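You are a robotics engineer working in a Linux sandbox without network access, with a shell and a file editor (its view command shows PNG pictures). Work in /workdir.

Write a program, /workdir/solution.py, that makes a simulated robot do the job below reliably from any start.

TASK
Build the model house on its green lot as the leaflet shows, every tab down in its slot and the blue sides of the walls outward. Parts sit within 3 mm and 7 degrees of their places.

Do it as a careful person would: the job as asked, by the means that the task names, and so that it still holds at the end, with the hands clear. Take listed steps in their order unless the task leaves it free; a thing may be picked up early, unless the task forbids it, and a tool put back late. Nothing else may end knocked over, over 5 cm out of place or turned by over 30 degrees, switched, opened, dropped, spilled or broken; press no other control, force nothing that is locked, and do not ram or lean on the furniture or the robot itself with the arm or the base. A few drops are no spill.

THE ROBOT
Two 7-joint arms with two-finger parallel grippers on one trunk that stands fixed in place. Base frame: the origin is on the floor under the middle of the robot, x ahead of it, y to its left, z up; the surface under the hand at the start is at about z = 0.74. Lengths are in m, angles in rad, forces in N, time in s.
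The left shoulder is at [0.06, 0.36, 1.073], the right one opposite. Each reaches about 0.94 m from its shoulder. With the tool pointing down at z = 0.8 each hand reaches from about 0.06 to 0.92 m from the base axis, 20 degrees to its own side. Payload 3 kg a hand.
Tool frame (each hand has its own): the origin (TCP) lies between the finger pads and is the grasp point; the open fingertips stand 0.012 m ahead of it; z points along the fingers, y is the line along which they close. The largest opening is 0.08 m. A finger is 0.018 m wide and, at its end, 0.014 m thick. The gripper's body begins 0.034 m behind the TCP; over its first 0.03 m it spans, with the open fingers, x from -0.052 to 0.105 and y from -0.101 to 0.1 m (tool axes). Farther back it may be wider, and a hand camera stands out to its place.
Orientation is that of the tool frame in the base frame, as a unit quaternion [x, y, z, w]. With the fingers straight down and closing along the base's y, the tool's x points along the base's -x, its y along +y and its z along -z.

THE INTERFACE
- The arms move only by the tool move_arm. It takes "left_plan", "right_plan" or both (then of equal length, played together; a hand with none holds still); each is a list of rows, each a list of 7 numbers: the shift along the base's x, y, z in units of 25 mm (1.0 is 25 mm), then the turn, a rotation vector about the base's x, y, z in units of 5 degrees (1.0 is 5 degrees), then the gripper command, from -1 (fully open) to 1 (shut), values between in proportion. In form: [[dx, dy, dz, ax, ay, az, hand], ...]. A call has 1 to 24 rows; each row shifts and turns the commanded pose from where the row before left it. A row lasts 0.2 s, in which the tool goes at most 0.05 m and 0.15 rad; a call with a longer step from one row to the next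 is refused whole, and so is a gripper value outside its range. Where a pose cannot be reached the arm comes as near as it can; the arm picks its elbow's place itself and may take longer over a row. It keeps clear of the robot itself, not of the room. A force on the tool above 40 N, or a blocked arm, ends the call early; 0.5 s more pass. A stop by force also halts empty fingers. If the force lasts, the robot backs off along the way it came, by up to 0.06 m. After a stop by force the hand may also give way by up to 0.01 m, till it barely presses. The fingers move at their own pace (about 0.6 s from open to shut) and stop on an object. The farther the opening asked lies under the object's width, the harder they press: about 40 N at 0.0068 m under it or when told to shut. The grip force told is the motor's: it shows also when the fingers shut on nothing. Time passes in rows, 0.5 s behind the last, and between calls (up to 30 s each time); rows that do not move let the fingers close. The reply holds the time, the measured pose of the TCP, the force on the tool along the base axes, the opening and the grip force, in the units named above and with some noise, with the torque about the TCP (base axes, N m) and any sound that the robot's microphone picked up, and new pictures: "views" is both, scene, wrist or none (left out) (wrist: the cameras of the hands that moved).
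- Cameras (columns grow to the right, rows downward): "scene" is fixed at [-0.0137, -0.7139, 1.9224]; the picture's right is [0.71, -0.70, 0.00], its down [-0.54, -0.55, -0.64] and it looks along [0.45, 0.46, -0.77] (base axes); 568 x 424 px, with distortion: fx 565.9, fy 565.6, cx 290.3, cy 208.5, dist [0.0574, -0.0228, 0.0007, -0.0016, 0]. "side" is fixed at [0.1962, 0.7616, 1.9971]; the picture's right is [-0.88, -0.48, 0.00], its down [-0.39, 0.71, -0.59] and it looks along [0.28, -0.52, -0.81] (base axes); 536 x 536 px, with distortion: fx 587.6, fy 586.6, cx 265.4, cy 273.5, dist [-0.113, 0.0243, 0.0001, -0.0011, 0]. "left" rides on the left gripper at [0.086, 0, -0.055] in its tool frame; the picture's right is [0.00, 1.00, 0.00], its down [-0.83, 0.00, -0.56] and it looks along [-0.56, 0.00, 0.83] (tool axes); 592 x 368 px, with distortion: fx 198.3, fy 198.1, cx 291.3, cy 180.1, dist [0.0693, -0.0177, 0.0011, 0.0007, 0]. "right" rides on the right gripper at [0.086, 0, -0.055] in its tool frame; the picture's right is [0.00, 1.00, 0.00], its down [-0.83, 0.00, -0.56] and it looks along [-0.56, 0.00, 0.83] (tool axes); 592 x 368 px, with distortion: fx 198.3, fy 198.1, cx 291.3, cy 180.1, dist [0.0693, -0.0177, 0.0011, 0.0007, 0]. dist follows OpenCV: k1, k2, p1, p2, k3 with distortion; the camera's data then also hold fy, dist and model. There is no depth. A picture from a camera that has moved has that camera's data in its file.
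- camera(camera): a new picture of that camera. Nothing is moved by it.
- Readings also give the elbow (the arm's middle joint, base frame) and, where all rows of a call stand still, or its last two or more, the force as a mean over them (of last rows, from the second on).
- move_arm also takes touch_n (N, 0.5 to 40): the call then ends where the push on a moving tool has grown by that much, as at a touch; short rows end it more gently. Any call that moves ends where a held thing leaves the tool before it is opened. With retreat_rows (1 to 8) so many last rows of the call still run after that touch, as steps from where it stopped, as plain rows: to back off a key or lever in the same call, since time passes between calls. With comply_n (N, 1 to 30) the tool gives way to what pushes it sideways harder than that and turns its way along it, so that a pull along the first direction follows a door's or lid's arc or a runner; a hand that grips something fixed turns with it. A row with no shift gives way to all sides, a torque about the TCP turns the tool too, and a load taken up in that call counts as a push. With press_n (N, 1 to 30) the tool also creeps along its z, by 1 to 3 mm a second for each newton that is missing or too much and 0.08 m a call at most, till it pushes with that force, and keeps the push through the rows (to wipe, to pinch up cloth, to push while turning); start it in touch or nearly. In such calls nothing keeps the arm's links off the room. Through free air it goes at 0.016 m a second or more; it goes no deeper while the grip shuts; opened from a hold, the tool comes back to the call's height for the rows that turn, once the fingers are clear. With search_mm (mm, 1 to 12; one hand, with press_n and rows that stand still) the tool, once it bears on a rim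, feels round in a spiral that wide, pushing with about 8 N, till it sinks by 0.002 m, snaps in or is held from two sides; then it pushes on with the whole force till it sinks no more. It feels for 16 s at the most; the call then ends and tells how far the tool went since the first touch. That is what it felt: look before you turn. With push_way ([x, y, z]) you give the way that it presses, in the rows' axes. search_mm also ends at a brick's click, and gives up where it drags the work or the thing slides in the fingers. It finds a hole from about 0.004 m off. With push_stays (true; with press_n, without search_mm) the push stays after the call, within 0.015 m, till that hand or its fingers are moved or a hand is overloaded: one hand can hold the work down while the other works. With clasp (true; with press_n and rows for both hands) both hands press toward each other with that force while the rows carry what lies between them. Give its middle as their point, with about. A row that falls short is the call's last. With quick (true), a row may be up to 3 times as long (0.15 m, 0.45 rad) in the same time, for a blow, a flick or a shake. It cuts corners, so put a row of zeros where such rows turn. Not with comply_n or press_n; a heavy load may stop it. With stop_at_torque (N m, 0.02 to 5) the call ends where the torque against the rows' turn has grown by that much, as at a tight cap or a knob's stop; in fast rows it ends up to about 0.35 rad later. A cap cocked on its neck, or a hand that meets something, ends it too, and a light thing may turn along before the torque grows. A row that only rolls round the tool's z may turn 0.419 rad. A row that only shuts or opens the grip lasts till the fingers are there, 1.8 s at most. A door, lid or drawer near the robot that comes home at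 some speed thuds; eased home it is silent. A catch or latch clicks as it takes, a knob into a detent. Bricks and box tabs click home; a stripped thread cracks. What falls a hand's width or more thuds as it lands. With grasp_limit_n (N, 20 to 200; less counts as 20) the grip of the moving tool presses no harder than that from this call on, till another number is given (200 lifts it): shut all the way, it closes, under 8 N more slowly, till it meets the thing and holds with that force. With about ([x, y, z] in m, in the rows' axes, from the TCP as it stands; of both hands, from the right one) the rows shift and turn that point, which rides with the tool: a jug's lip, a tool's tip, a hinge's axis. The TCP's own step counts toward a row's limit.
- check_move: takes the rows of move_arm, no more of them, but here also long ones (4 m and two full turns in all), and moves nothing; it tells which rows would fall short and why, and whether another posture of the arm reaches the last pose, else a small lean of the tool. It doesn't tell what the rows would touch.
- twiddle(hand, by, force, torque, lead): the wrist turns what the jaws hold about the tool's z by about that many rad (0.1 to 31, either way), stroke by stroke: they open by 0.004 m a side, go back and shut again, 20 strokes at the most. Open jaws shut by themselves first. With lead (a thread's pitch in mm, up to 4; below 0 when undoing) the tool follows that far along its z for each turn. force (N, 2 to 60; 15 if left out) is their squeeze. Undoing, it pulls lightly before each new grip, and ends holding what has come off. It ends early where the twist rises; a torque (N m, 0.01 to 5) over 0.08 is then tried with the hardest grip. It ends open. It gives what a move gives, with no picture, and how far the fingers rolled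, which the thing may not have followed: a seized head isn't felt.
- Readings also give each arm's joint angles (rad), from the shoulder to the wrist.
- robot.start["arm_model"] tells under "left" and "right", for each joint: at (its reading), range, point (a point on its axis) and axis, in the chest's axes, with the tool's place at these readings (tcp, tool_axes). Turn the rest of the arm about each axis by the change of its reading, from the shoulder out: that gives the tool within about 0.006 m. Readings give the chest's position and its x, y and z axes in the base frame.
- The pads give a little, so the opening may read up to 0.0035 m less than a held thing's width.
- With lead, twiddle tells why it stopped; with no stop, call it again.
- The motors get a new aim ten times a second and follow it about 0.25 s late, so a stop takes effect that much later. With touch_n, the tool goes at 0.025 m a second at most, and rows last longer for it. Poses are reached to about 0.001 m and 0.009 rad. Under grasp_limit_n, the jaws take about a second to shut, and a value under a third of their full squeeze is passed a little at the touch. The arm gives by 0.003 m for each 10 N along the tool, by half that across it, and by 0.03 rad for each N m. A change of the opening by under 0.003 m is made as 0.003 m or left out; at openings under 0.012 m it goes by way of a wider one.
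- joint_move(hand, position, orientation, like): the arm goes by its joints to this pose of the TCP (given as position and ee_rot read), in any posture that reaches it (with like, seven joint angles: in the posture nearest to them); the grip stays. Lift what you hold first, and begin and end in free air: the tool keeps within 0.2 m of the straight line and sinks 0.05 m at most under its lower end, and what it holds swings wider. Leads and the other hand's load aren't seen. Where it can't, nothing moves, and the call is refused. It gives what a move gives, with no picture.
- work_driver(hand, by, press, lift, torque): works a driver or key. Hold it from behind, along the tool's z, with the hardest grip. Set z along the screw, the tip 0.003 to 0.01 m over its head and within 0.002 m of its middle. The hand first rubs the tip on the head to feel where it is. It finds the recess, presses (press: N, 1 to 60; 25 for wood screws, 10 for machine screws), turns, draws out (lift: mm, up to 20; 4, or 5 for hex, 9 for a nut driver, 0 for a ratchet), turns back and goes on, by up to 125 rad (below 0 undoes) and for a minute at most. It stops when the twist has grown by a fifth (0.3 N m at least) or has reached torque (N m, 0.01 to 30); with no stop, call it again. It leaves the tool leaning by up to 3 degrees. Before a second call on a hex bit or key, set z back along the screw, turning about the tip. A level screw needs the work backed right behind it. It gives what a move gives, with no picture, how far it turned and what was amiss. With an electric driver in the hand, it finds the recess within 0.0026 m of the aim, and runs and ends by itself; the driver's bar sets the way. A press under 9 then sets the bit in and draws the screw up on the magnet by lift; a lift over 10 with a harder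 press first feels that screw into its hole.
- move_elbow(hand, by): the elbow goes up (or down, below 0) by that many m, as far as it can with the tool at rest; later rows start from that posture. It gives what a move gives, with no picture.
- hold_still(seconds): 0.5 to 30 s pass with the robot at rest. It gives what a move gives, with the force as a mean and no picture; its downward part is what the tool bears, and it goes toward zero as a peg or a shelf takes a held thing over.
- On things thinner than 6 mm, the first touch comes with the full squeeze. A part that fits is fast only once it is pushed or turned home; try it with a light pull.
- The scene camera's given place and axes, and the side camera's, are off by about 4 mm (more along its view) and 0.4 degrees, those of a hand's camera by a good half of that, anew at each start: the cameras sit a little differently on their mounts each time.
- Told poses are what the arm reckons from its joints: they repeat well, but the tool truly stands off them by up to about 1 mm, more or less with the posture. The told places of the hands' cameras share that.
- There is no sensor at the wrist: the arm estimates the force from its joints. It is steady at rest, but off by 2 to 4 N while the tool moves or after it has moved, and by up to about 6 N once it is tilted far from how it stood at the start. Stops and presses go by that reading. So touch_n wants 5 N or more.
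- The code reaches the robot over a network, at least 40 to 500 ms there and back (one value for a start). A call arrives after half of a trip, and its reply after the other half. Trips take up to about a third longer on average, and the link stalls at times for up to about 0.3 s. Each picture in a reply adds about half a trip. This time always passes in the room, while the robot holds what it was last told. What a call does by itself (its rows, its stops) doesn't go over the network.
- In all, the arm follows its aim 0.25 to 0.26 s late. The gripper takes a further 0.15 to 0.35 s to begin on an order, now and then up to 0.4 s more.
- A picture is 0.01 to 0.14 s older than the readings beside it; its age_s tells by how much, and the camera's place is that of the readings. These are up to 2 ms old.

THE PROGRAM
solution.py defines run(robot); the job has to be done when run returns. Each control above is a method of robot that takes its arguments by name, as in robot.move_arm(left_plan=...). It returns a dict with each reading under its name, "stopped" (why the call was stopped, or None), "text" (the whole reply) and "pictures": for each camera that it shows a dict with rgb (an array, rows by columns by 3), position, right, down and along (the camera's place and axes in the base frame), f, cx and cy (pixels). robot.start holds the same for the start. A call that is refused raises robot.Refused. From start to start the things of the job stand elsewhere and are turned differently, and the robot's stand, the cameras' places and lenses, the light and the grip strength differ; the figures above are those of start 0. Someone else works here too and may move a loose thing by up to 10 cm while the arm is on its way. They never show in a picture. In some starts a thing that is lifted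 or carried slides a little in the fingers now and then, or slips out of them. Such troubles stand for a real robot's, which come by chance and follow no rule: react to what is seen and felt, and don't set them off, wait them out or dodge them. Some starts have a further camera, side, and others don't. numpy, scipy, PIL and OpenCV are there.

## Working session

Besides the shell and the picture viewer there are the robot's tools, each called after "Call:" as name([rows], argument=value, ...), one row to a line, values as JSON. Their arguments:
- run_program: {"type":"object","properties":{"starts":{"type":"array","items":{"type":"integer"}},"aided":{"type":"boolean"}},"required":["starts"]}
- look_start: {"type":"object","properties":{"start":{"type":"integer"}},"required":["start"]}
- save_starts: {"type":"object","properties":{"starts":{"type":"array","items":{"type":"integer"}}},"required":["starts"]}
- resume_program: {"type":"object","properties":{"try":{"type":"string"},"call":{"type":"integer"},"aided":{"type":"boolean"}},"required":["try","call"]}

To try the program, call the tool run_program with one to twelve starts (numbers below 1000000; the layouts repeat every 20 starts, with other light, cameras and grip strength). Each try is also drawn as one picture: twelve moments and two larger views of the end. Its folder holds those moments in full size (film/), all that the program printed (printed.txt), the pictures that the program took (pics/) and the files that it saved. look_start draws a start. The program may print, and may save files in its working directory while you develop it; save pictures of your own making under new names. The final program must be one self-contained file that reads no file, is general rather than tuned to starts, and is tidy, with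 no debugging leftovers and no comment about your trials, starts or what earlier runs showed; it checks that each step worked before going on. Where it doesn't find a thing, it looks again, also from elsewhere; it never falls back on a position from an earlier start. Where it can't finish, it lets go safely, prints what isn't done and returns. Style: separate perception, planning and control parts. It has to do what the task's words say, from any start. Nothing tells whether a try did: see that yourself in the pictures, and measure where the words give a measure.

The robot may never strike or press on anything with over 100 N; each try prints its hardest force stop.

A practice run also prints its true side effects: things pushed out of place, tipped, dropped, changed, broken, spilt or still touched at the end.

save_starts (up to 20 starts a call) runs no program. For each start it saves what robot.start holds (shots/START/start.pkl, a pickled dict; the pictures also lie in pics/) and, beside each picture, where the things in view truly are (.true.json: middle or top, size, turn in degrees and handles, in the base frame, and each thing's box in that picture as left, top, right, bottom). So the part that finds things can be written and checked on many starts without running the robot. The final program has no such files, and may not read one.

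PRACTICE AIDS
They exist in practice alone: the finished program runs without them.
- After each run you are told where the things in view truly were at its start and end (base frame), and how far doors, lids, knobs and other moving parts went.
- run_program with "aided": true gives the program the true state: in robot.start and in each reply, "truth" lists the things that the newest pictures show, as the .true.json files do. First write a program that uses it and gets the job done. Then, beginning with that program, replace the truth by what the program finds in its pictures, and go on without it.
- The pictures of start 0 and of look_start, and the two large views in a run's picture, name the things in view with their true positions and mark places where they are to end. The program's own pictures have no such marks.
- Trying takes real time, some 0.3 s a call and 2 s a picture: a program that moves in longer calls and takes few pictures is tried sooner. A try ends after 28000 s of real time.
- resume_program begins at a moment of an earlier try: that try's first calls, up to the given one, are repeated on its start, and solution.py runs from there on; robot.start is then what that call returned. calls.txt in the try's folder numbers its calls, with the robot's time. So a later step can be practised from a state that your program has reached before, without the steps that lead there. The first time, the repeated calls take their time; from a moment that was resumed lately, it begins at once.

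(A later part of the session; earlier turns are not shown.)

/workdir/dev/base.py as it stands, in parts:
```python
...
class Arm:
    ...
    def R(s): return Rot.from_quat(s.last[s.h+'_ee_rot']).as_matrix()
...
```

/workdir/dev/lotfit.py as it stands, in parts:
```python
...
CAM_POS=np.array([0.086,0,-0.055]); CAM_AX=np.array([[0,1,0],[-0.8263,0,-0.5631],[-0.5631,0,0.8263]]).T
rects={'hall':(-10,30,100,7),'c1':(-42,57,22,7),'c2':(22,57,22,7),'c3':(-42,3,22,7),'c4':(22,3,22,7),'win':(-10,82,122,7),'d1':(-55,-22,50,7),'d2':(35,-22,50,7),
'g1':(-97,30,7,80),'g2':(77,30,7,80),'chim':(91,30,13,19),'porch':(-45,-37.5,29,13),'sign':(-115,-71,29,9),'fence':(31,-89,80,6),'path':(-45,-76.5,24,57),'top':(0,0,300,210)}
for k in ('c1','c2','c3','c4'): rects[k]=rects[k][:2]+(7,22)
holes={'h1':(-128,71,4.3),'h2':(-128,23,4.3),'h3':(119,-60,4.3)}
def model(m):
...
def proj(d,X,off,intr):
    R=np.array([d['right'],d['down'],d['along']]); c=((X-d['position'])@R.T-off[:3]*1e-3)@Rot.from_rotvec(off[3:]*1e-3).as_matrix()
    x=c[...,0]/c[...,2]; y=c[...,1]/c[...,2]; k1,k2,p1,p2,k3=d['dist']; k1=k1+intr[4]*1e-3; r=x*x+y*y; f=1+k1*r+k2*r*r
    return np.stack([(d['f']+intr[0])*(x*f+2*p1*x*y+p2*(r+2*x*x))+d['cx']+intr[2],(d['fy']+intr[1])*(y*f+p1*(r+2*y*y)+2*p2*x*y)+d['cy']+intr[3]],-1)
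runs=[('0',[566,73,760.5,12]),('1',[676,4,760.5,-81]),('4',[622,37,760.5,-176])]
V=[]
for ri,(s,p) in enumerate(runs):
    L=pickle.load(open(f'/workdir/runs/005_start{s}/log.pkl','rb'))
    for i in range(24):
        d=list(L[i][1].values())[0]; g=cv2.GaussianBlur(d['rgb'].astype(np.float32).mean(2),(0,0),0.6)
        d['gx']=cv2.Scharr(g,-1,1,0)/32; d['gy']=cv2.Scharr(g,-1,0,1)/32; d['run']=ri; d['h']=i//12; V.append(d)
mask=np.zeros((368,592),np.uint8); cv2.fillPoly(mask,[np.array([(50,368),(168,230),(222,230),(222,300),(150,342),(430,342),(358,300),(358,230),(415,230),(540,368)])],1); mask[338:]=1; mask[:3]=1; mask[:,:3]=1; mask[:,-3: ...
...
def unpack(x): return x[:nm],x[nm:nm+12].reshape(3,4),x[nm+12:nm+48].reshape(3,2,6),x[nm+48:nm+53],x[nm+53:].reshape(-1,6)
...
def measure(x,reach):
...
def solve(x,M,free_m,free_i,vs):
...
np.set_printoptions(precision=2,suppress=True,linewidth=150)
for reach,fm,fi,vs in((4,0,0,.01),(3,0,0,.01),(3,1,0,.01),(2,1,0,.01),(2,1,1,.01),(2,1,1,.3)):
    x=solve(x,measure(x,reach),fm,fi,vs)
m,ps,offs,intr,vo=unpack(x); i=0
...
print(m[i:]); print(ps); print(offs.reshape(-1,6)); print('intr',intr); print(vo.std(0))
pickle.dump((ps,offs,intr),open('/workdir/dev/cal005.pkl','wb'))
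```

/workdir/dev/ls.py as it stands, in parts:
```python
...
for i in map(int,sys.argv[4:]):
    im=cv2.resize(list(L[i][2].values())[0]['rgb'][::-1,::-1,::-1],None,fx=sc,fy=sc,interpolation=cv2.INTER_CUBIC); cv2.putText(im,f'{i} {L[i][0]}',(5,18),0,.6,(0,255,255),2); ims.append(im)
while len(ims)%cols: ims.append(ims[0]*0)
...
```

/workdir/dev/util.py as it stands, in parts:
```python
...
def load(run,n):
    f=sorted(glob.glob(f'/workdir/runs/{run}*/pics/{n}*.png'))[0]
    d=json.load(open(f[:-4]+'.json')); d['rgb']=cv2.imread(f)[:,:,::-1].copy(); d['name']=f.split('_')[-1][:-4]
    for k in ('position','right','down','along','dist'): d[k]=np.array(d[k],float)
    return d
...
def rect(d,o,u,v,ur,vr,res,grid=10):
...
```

View /workdir/v/a.png

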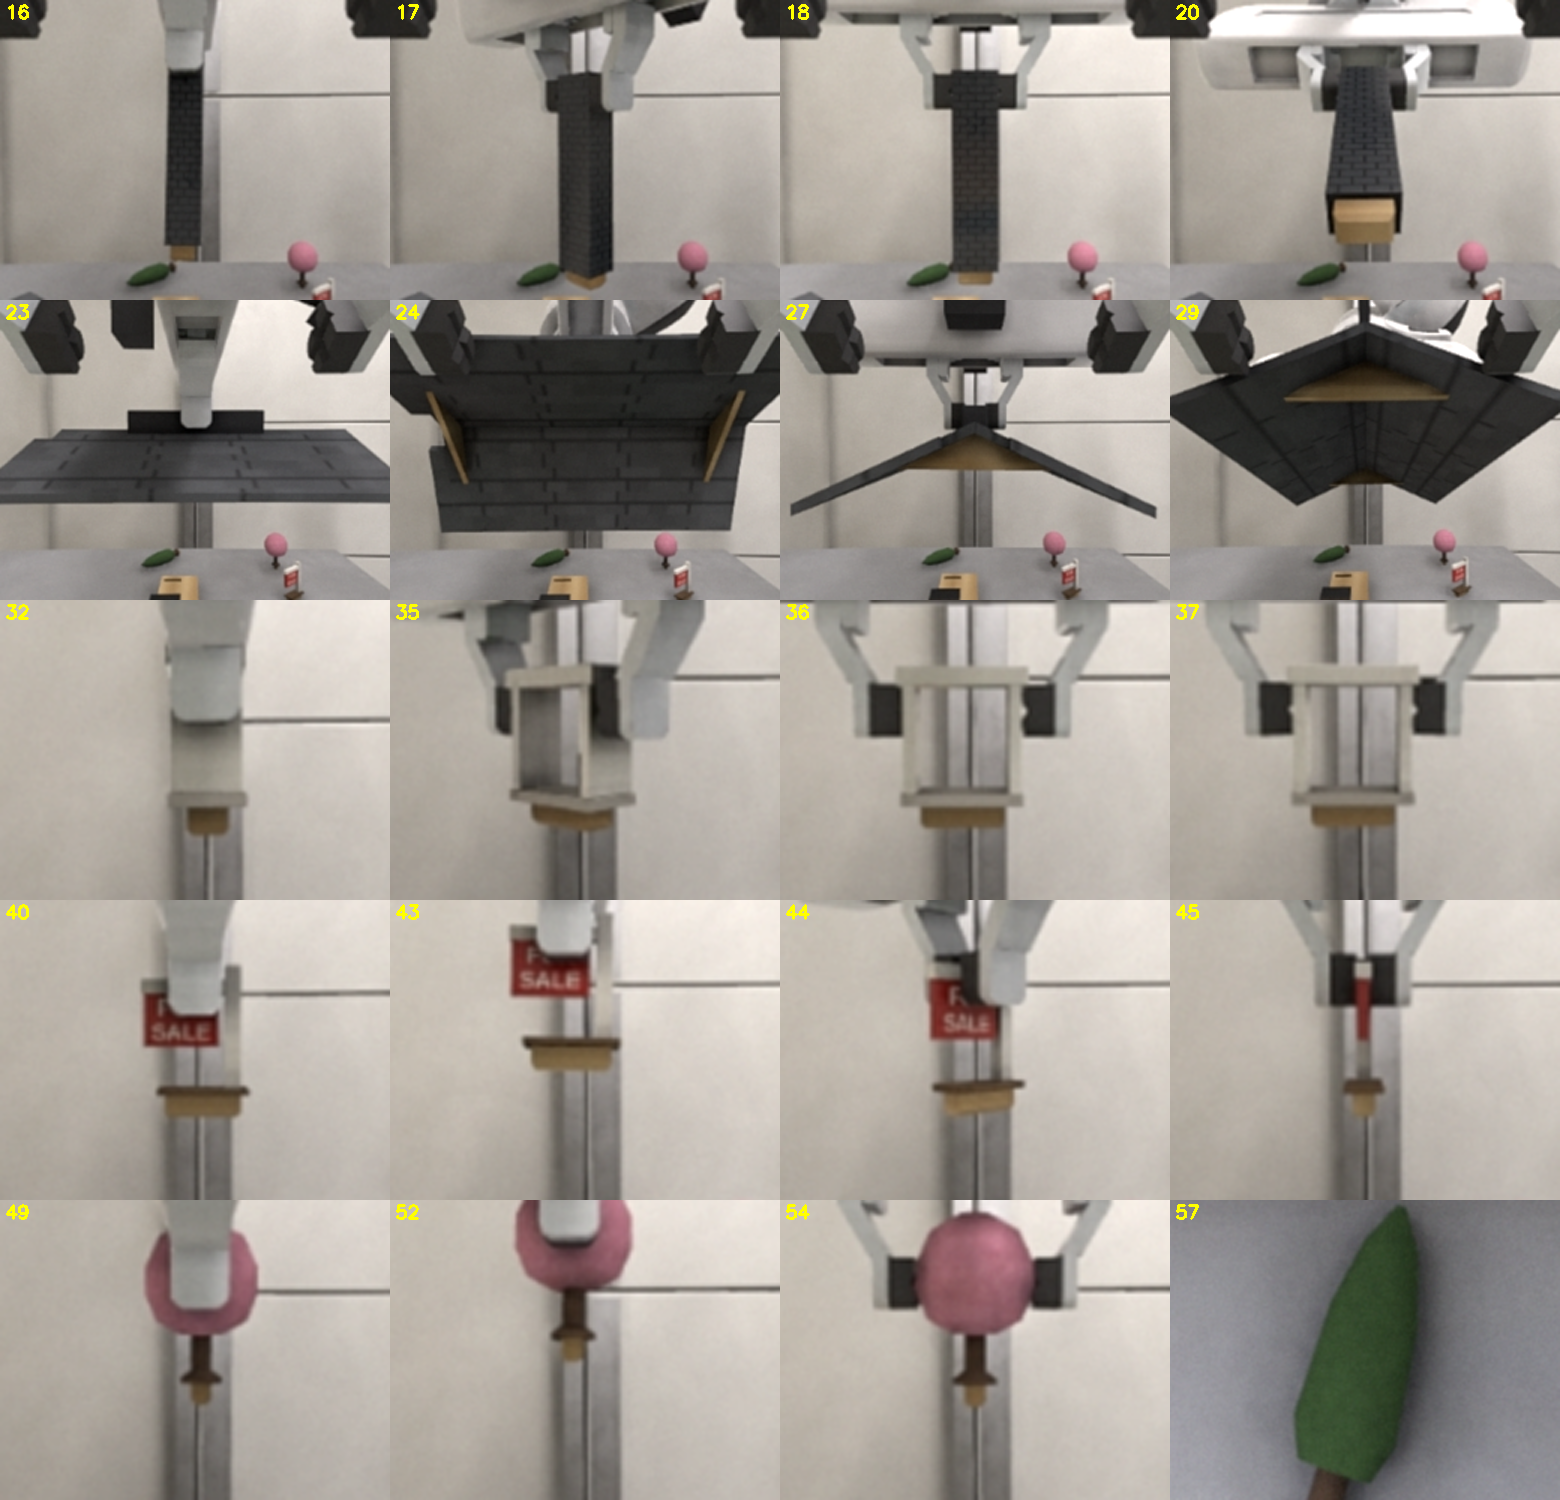

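```bash
cd /workdir; mkdir -p src; cat > src/a_geometry.py <<'E'
"""Builds the model house on its lot with two arms.

Sections: geometry, the kit, perception, planning, control, the job.
Poses are 4 x 4 matrices in the base frame, in metres; shapes are written in millimetres.
"""
import itertools

import cv2
import numpy as np
from scipy.spatial import ConvexHull
from scipy.spatial.transform import Rotation

cv2.setNumThreads(1)

# =============================================================================================
# Geometry
# =============================================================================================

MM = 0.001
DEG = np.pi / 180
EX, EY, EZ = np.eye(3)


def unit(v):
    v = np.asarray(v, float)
    return v / np.maximum(np.linalg.norm(v, axis=-1, keepdims=True), 1e-12)


def pose(rotation=None, position=None):
    T = np.eye(4)
    if rotation is not None:
        T[:3, :3] = rotation
    if position is not None:
        T[:3, 3] = position
    return T


def shift(*vector):
    return pose(position=np.hstack(vector))


def turn(axis, angle=1.0):
    return pose(cv2.Rodrigues(np.asarray(axis, float) * angle)[0])


def inverse(T):
    return pose(T[:3, :3].T, -T[:3, :3].T @ T[:3, 3])


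def apply(T, points):
    return points @ T[:3, :3].T + T[:3, 3]


def rotvec(R):
    return Rotation.from_matrix(R[:3, :3]).as_rotvec()


def angle_between(A, B):
    return np.arccos(np.clip(((A[:3, :3] * B[:3, :3]).sum() - 1) / 2, -1, 1))


def distance_between(A, B):
    return np.linalg.norm(A[:3, 3] - B[:3, 3])


def heading(T):
    return np.arctan2(T[1, 0], T[0, 0])


def flat_pose(x, y, z, yaw):
    return shift(x, y, z) @ turn(EZ, yaw)


def nudge(T, step):
    """The pose shifted by step[:3] and turned about its own origin by step[3:]."""
    return pose(turn(step[3:])[:3, :3] @ T[:3, :3], T[:3, 3] + step[:3])


def difference(A, B):
    """The step that nudges B into A."""
    return np.r_[A[:3, 3] - B[:3, 3], rotvec(A[:3, :3] @ B[:3, :3].T)]


def between(A, B, stride, swing):
    """Poses on the straight way from A (left out) to B, at most stride and swing apart."""
    step = difference(B, A)
    count = int(max(1, np.ceil(np.linalg.norm(step[:3]) / stride), np.ceil(np.linalg.norm(step[3:]) / swing)))
    return [nudge(A, step * (k + 1) / count) for k in range(count)]


def along_line(a, b, spacing):
    count = max(1, int(round(np.linalg.norm(b - a) / spacing)))
    return a + (np.arange(count)[:, None] + 0.5) / count * (b - a)


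class Solid:
    """A convex polyhedron, given by its corners in millimetres."""

    def __init__(self, corners, paint=None, rounded=False):
        hull = ConvexHull(np.asarray(corners, float) * MM)
        self.points = hull.points[hull.vertices]
        self.rounded = rounded
        planes = []
        for plane in hull.equations:
            if not planes or np.abs(np.array(planes) - plane).max(1).min() > 1e-6:
                planes.append(plane)
        self.planes = np.array(planes)
        self.faces, self.sides = [], {}
        for k, plane in enumerate(self.planes):
            ring = np.flatnonzero(np.abs(self.points @ plane[:3] + plane[3]) < 1e-7)
            spokes = self.points[ring] - self.points[ring].mean(0)
            ring = ring[np.argsort(np.arctan2(spokes @ np.cross(plane[:3], spokes[0]), spokes @ spokes[0]))]
            self.faces.append(ring)
            for a, b in zip(ring, np.roll(ring, -1)):
                self.sides.setdefault((min(a, b), max(a, b)), []).append(k)
        self.paints = [paint(plane[:3]) if callable(paint) else paint for plane in self.planes]

    def wire(self, spacing):
        """Corners and points along the edges."""
        lines = [along_line(self.points[a], self.points[b], spacing) for a, b in self.sides
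                 if np.linalg.norm(self.points[a] - self.points[b]) > spacing]
        return np.vstack([self.points] + lines)


class Body:
    """A union of convex solids, for tests of clearance and of sight."""

    def __init__(self, solids, spacing=5 * MM):
        self.solids = solids
        self.planes = np.vstack([s.planes for s in solids]).astype(np.float32)
        self.firsts = np.cumsum([0] + [len(s.planes) for s in solids[:-1]])
        self.corners = np.vstack([s.points for s in solids])
        self.wire = np.vstack([s.wire(spacing) for s in solids])
        self.low, self.high = self.corners.min(0), self.corners.max(0)
        self.middle = (self.low + self.high) / 2
        self.radius = np.linalg.norm(self.corners - self.middle, axis=1).max()

    def heights(self, points):
        return self.planes[:, :3] @ points.T.astype(np.float32) + self.planes[:, 3:]

    def distance(self, points):
        """Signed distance of points (in the body's frame) from it; never overestimated."""
        return np.maximum.reduceat(self.heights(points), self.firsts).min(0)

    def nearest(self, points, within):
        near = ((points > self.low - within) & (points < self.high + within)).all(1)
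        return min(within, self.distance(points[near]).min()) if near.any() else within

    def hides(self, points, eye, slack=0.25 * MM):
        """Which points the body hides from the eye (both in the body's frame)."""
        start = self.heights(points) + slack
        fall = start - (self.heights(eye[None]) + slack)
        crossing = start / np.where(np.abs(fall) < 1e-9, 1e-9, fall)
        enter = np.maximum.reduceat(np.where(fall > -1e-9, crossing, 0), self.firsts)
        leave = np.minimum.reduceat(np.where(fall > -1e-9, 1, crossing), self.firsts)
        return (np.maximum(enter, 0) < np.minimum(leave, 1)).any(0)


def gap(body_a, pose_a, body_b, pose_b, within=0.03):
    """Clearance between two placed bodies, told up to `within`; below zero where they overlap."""
    relative = inverse(pose_b) @ pose_a
    middle = apply(relative, body_a.middle)
    if np.linalg.norm(middle - np.clip(middle, body_b.low, body_b.high)) > body_a.radius + within:
        return within
    return min(body_b.nearest(apply(relative, body_a.wire), within),
               body_a.nearest(apply(inverse(relative), body_b.wire), within))


def box(x, y, z):
    """Corners of a box; each argument is a span or a half-width."""
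    return list(itertools.product(*[(-s, s) if np.isscalar(s) else s for s in (x, y, z)]))


def slab(outline, y):
    """Corners of an outline in the x-z plane, drawn out along y."""
    return [(x, side, z) for x, z in outline for side in ((-y, y) if np.isscalar(y) else y)]


def lathe(profile, sides=16):
    """Corners of a profile of (radius, height) pairs, spun about z."""
    angles = np.arange(sides) * 2 * np.pi / sides
    return [(r * np.cos(a), r * np.sin(a), z) for r, z in profile for a in angles]
E
cat > dev/meas.py <<'E'
import sys,pickle; sys.path.insert(0,'/workdir/dev')
import numpy as np,cv2
from scipy.spatial.transform import Rotation as Rot
from util import rect
src=open('/workdir/dev/lotfit.py').read()
def calibrate(log,p):
    s=src.replace("runs=[('0',[566,73,760.5,12]),('1',[676,4,760.5,-81]),('4',[622,37,760.5,-176])]",f"runs=[('{log}',{p})]*3").replace("f'/workdir/runs/005_start{s}/log.pkl'","s").replace("range(24)","range(12 if ri==0 else 0)").replace("L[i][1].values","L[i][2].values").replace("i//12","i//6").replace("V.append(d)","d['cx']-=.5; d['cy']-=.5; V.append(d)")
    s=s.replace("'hall':(-10,30,100,7)","'hall':(-10,30,100,6)").replace("(-45,-37.5,29,13)","(-45,-38,28,12)").replace("(-115,-71,29,9)","(-114,-72,28,8)").replace("(31,-89,80,6)","(30,-90,80,5)").replace("(91,30,13,19)","(90.5,30,12,18)").replace("122,7","120,6").replace("50,7","50,6").replace("7,80","6,80").replace("(7,22)","(6,22)").replace("(-128,71,4.3)","(-128,70,4)").replace("(-128,23,4.3)","(-128,22,4)").replace("(119,-60,4.3)","(120,-60,4)")
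    s=s[:s.index('for reach,fm')]+"for reach in (4,3,2,2): x=solve(x,measure(x,reach),0,0,.01)\nout=unpack(x)"
    g={}; exec(s,g); print(g['out'][1][0],g['out'][2][0]); return g['out'][2][0]
def fixed(log,offs):
    L=pickle.load(open(log,'rb')); out=[]
    for tag,rd,pics,tr in L:
        n,d=list(pics.items())[0]; d=dict(d); o=offs[n=='right']; R=np.array([d['right'],d['down'],d['along']]).T
        d['position']=d['position']+R@o[:3]*1e-3; R=R@Rot.from_rotvec(o[3:]*1e-3).as_matrix(); d['right'],d['down'],d['along']=R.T; d['cx']-=.5; d['cy']-=.5
        out.append((tag,rd,d,tr))
    return out
if __name__=='__main__':
    for s,p in (('0',[566,73,761,11.7]),('4',[622,37,761,-176.1])):
        log=f'/workdir/runs/006_start{s}/log.pkl'; pickle.dump(fixed(log,calibrate(log,p)),open(f'/workdir/dev/fixed{s}.pkl','wb'))
E
python3 dev/meas.py; python3 - <<'E'
import sys,pickle; sys.path.insert(0,'/workdir/dev')
from util import *
L=pickle.load(open('/workdir/dev/fixed0.pkl','rb'))
def P(i,name,z,ur,vr,res=.125):
    t=[t for t in L[i][3] if t['name']==name and t['tilt']>60][0]; c=t['centre']; print(t)
    return rect(L[i][2],[c[0],c[1],z],[-1,0,0],[0,-1,0],ur,vr,res,5)
a=P(14,'notched hall wall',.746,(-90,90),(-35,35)); b=P(20,'cross wall',.746,(-90,90),(-35,35)); c=P(26,'window wall',.746,(-90,90),(-35,35)); d=P(44,'picket fence',.7445,(-90,90),(-20,20))
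cv2.imwrite('v/a.png',np.vstack([a,b,c,d]))
E
```

```text
n 3444 med 0.204 p90 0.606
n 3561 med 0.191 p90 0.595
n 3569 med 0.187 p90 0.6
n 3570 med 0.185 p90 0.602
[566.1   73.75 761.53  11.68] [[ 0.44 -1.27 -2.88 -0.83 -0.89  0.4 ]
 [ 0.31  0.07 -0.38  3.8  -0.54 -0.08]]Traceback (most recent call last):
  File "/workdir/dev/meas.py", line 20, in <module>
    log=f'/workdir/runs/006_start{s}/log.pkl'; pickle.dump(fixed(log,calibrate(log,p)),open(f'/workdir/dev/fixed{s}.pkl','wb'))
                                                           ~~~~~^^^^^^^^^^^^^^^^^^^^^^
  File "/workdir/dev/meas.py", line 15, in fixed
    d['position']=d['position']+R@o[:3]*1e-3; R=R@Rot.from_rotvec(o[3:]*1e-3).as_matrix(); d['right'],d['down'],d['along']=R.T; d['cx']-=.5; d['cy']-=.5
                                ~^~~~~~
ValueError: matmul: Input operand 1 has a mismatch in its core dimension 0, with gufunc signature (n?,k),(k,m?)->(n?,m?) (size 2 is different from 3)
Traceback (most recent call last):
  File "<stdin>", line 3, in <module>
FileNotFoundError: [Errno 2] No such file or directory: '/workdir/dev/fixed0.pkl'
```

View /workdir/v/a.png

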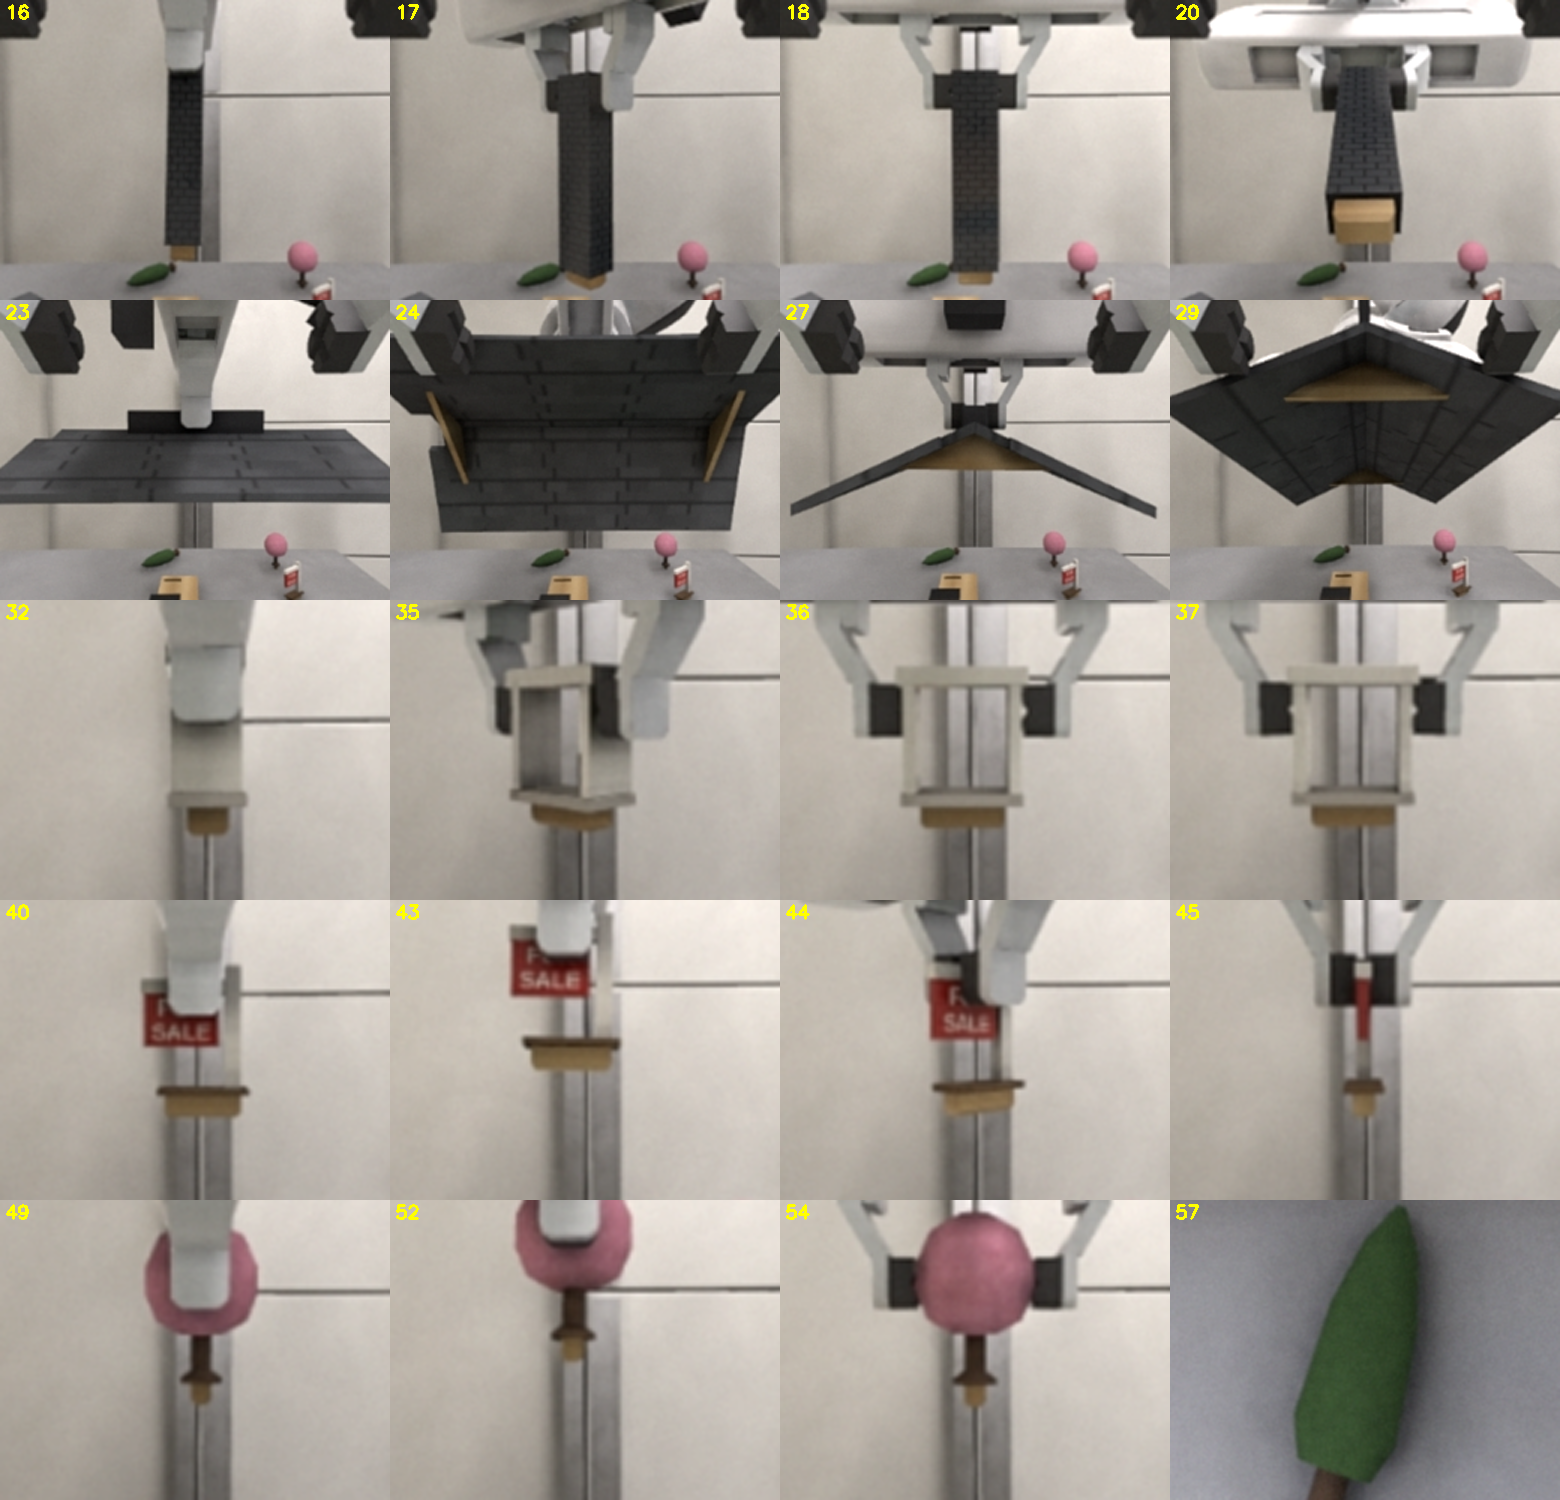

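```bash
cd /workdir; sed -i "s/offs\[n=='right'\]/offs[int(n=='right')]/" dev/meas.py; python3 dev/meas.py | grep -v '^n '; python3 - <<'E'
import sys,pickle; sys.path.insert(0,'/workdir/dev')
from util import *
L=pickle.load(open('/workdir/dev/fixed0.pkl','rb'))
def P(i,name,z,ur,vr,res=.125):
    t=[t for t in L[i][3] if t['name']==name and t['tilt']>60][0]; c=t['centre']
    return rect(L[i][2],[c[0],c[1],z],[-1,0,0],[0,-1,0],ur,vr,res,5)
a=P(14,'notched hall wall',.746,(-90,90),(-35,35)); b=P(20,'cross wall',.746,(-90,90),(-35,35)); d=P(44,'picket fence',.7445,(-90,90),(-20,20))
cv2.imwrite('v/a.png',np.vstack([a,b,d]))
E
```

```text
[566.1   73.75 761.53  11.68] [[ 0.44 -1.27 -2.88 -0.83 -0.89  0.4 ]
 [ 0.31  0.07 -0.38  3.8  -0.54 -0.08]]
[ 622.22   37.04  761.57 -176.25] [[-0.1   1.13 -1.54  0.14  1.17  5.82]
 [-1.54 -0.49 -0.26  1.63 -2.31  2.25]]
```

View /workdir/v/a.png

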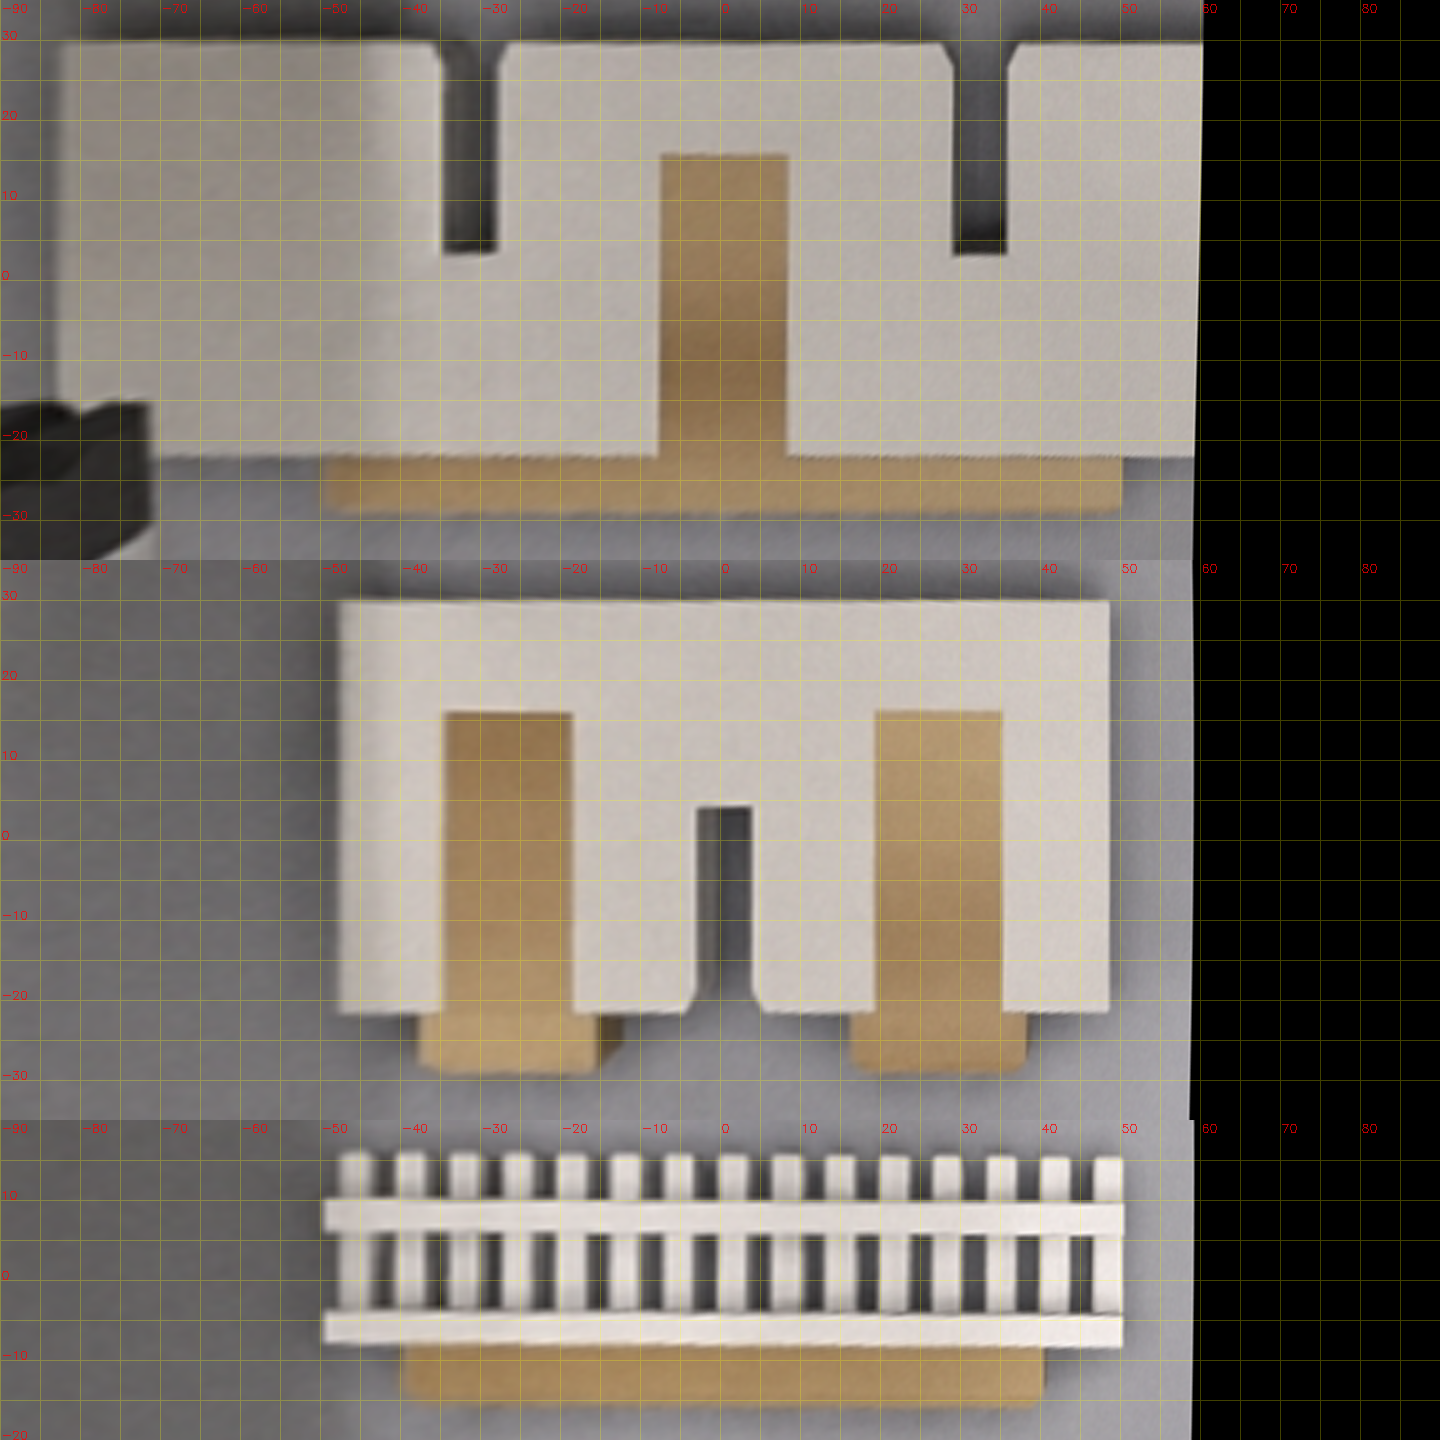

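```bash
cd /workdir; python3 - <<'E'
import sys,pickle; sys.path.insert(0,'/workdir/dev')
from util import *
from scipy.spatial.transform import Rotation as Rot
L=pickle.load(open('/workdir/dev/fixed4.pkl','rb'))
def H(i,off,ur,vr,res=.16,g=5):
    rd,d=L[i][1],L[i][2]; p=np.array(rd['right_position']); d=dict(d); d['rgb']=np.clip(d['rgb']*1.3,0,255).astype(np.uint8)
    return rect(d,p+[0,off*1e-3,0],[-1,0,0],[0,0,1],ur,vr,res,g)
r1=np.hstack([H(36,11,(-35,35),(-60,40)),H(32,21,(-25,25),(-60,40)),H(43,2,(-30,30),(-60,40)),H(45,0,(-20,20),(-60,40)),H(54,0,(-30,30),(-60,40))])
r2=np.hstack([H(27,100,(-70,70),(-50,20),.2,5),H(23,0,(-105,105),(-50,20),.2,5)])
w=max(r1.shape[1],r2.shape[1]); pad=lambda a:np.pad(a,((0,0),(0,w-a.shape[1]),(0,0)))
t=[t for t in L[57][3] if t['name']=='model cypress']; print(t)
L0=pickle.load(open('/workdir/dev/fixed0.pkl','rb'))
import json
from meas import fixed
d=load('004','053'); o=np.array([0.31,0.07,-0.38,3.8,-0.54,-0.08]); R=np.array([d['right'],d['down'],d['along']]).T; d['position']=d['position']+R@o[:3]*1e-3; d['right'],d['down'],d['along']=(R@Rot.from_rotvec(o[3:]*1e-3).as_matrix()).T; d['cx']-=.5; d['cy']-=.5
a=np.radians(153-90); r3=rect(d,[.651,-.486,.753],[np.cos(a),np.sin(a),0],[-np.sin(a),np.cos(a),0],(-55,55),(-20,20),.125,5)
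d=load('004','044'); R=np.array([d['right'],d['down'],d['along']]).T; d['position']=d['position']+R@o[:3]*1e-3; d['right'],d['down'],d['along']=(R@Rot.from_rotvec(o[3:]*1e-3).as_matrix()).T; d['cx']-=.5; d['cy']-=.5; d['rgb']=np.clip(d['rgb']*1.5,0,255).astype(np.uint8)
a=np.radians(6); r4=rect(d,[.731,-.217,.772],[np.cos(a),np.sin(a),0],[-np.sin(a),np.cos(a),0],(-105,110),(-40,40),.25,10)
cv2.imwrite('v/a.png',np.vstack([pad(r1),pad(r2),pad(np.hstack([r3,r4]))]))
for i in (36,32,43,45,54,27,23): print(i,L[i][1]['right_position'],[(t['centre'],t['foot_top_z']) for t in L[i][3] if t['name']==L[i][0]])
E
```

```text
[{'name': 'model cypress', 'centre': [0.617, -0.508, 0.753], 'size': [0.026, 0.026, 0.096], 'yaw': 136.0, 'tilt': 90, 'foot_top_z': [0.74, 0.766]}, {'name': 'model cypress', 'centre': [0.479, -0.253, 0.753], 'size': [0.026, 0.026, 0.096], 'yaw': 75.0, 'tilt': 90, 'foot_top_z': [0.74, 0.766]}]
36 [0.5499, -0.1199, 1.0] [([0.55, -0.12, 0.984], [0.957, 1.011])]
32 [0.5525, -0.1318, 0.9971] [([0.553, -0.131, 0.982], [0.954, 1.009])]
43 [0.5562, -0.1247, 1.0145] [([0.557, -0.121, 0.993], [0.964, 1.022])]
45 [0.5506, -0.1208, 1.0002] [([0.55, -0.12, 0.978], [0.95, 1.006])]
54 [0.5503, -0.1204, 0.9991] [([0.55, -0.121, 0.987], [0.952, 1.021])]
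27 [0.5501, -0.1198, 1.0007] [([0.55, -0.12, 0.976], [0.95, 1.002])]
23 [0.5501, -0.1199, 1.0008] [([0.55, -0.12, 0.976], [0.951, 1.002])]
```

View /workdir/v/a.png

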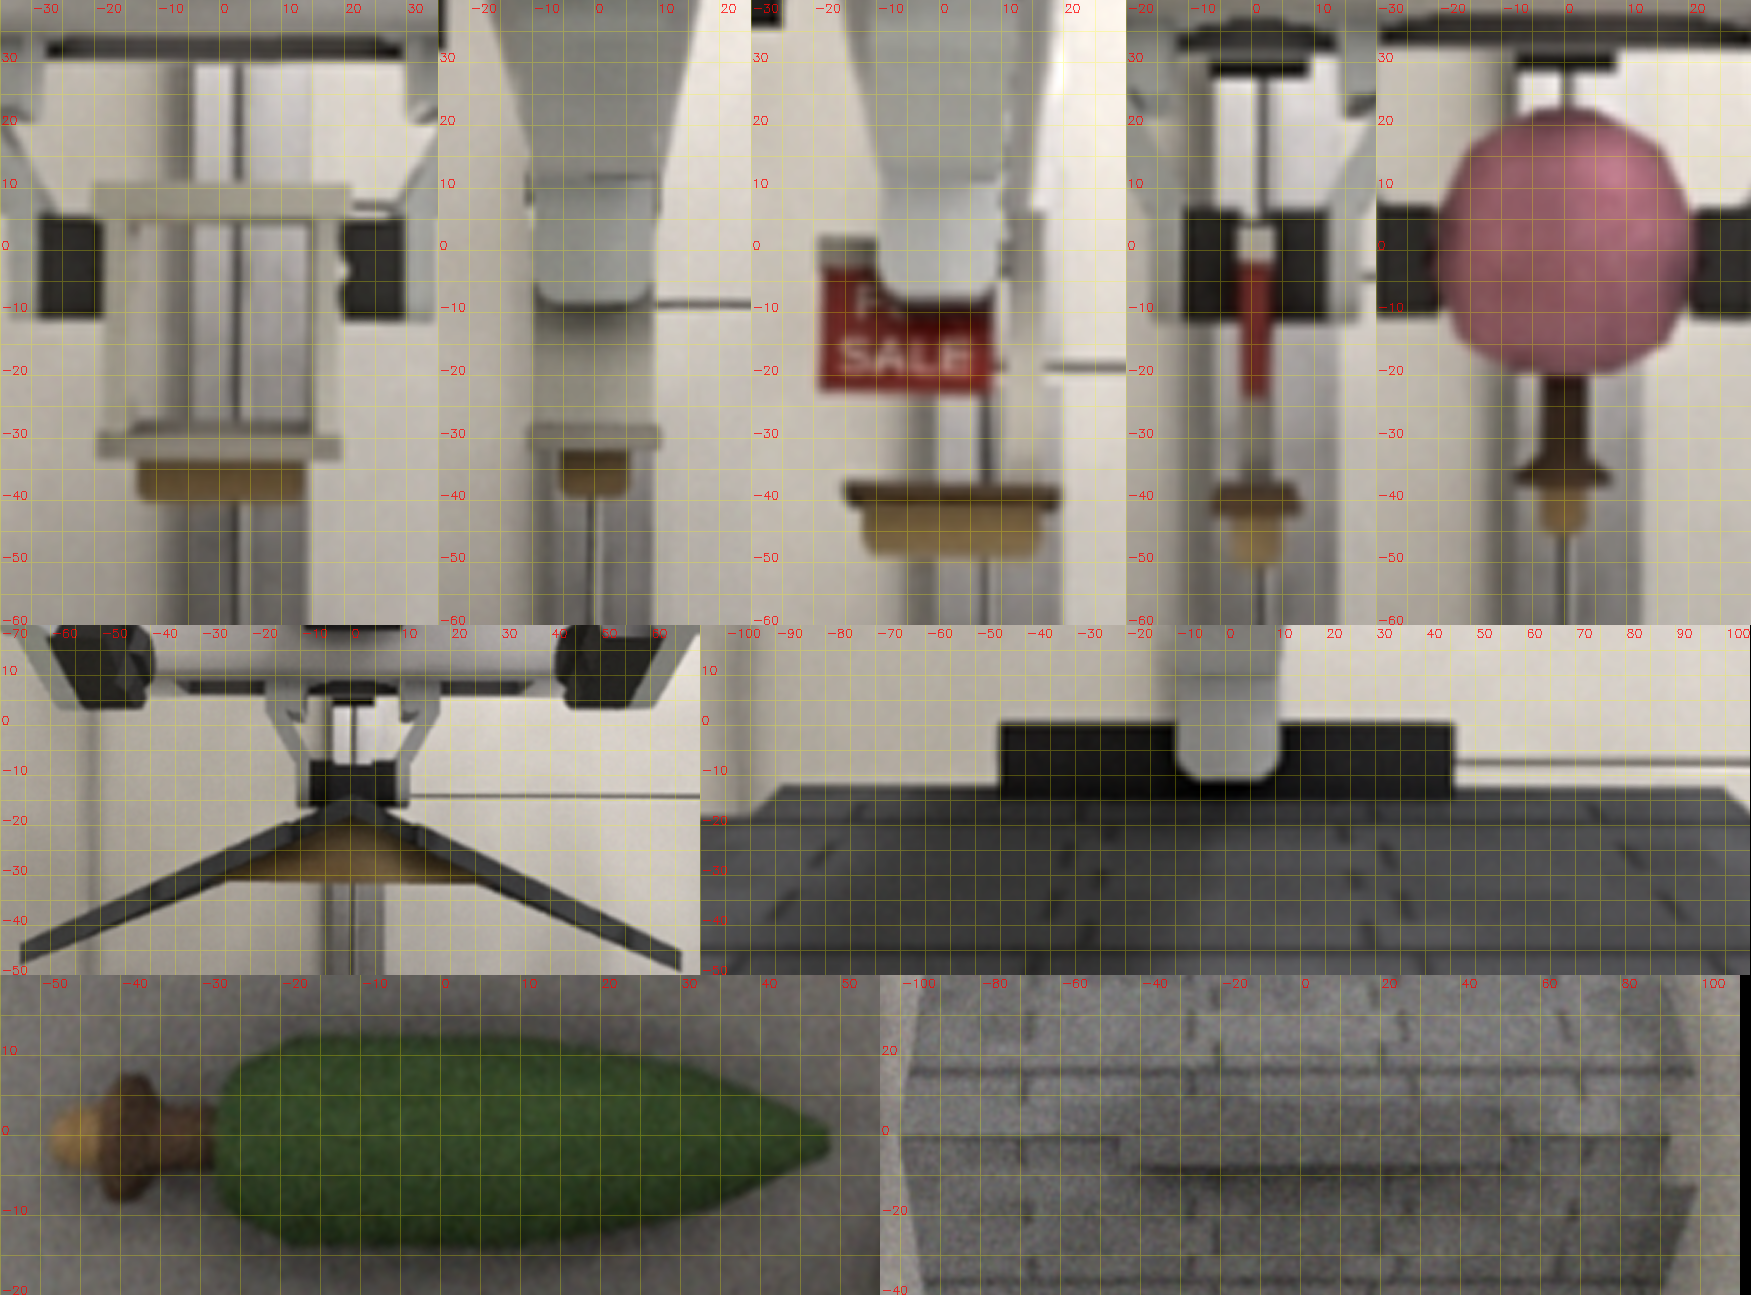

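```bash
cd /workdir; python3 - <<'E'
import sys,pickle; sys.path.insert(0,'/workdir/dev')
from util import *
from scipy.spatial.transform import Rotation as Rot
L=pickle.load(open('/workdir/runs/005_start0/log.pkl','rb')); ps,offs,intr=pickle.load(open('dev/cal005.pkl','rb'))
def H(i,off,ur,vr,res=.3,g=10):
    rd=L[i][0]; d=dict(L[i][1]['left']); o=offs[0,0]; R=np.array([d['right'],d['down'],d['along']]).T; d['position']=d['position']+R@o[:3]*1e-3; d['right'],d['down'],d['along']=(R@Rot.from_rotvec(o[3:]*1e-3).as_matrix()).T; d['cx']-=.4; d['cy']-=.7
    p=np.array(rd['right_position']); d['rgb']=np.clip(d['rgb']*1.15,0,255).astype(np.uint8)
    return rect(d,p+[0,off*1e-3,0],[-1,0,0],[0,0,1],ur,vr,res,g)
r1=np.hstack([H(24,0,(-70,125),(-20,200)),H(26,0,(-115,115),(-20,200)),H(28,0,(-60,60),(-20,200))])
cv2.imwrite('v/a.png',r1)
E
```

```text
(no output)
```

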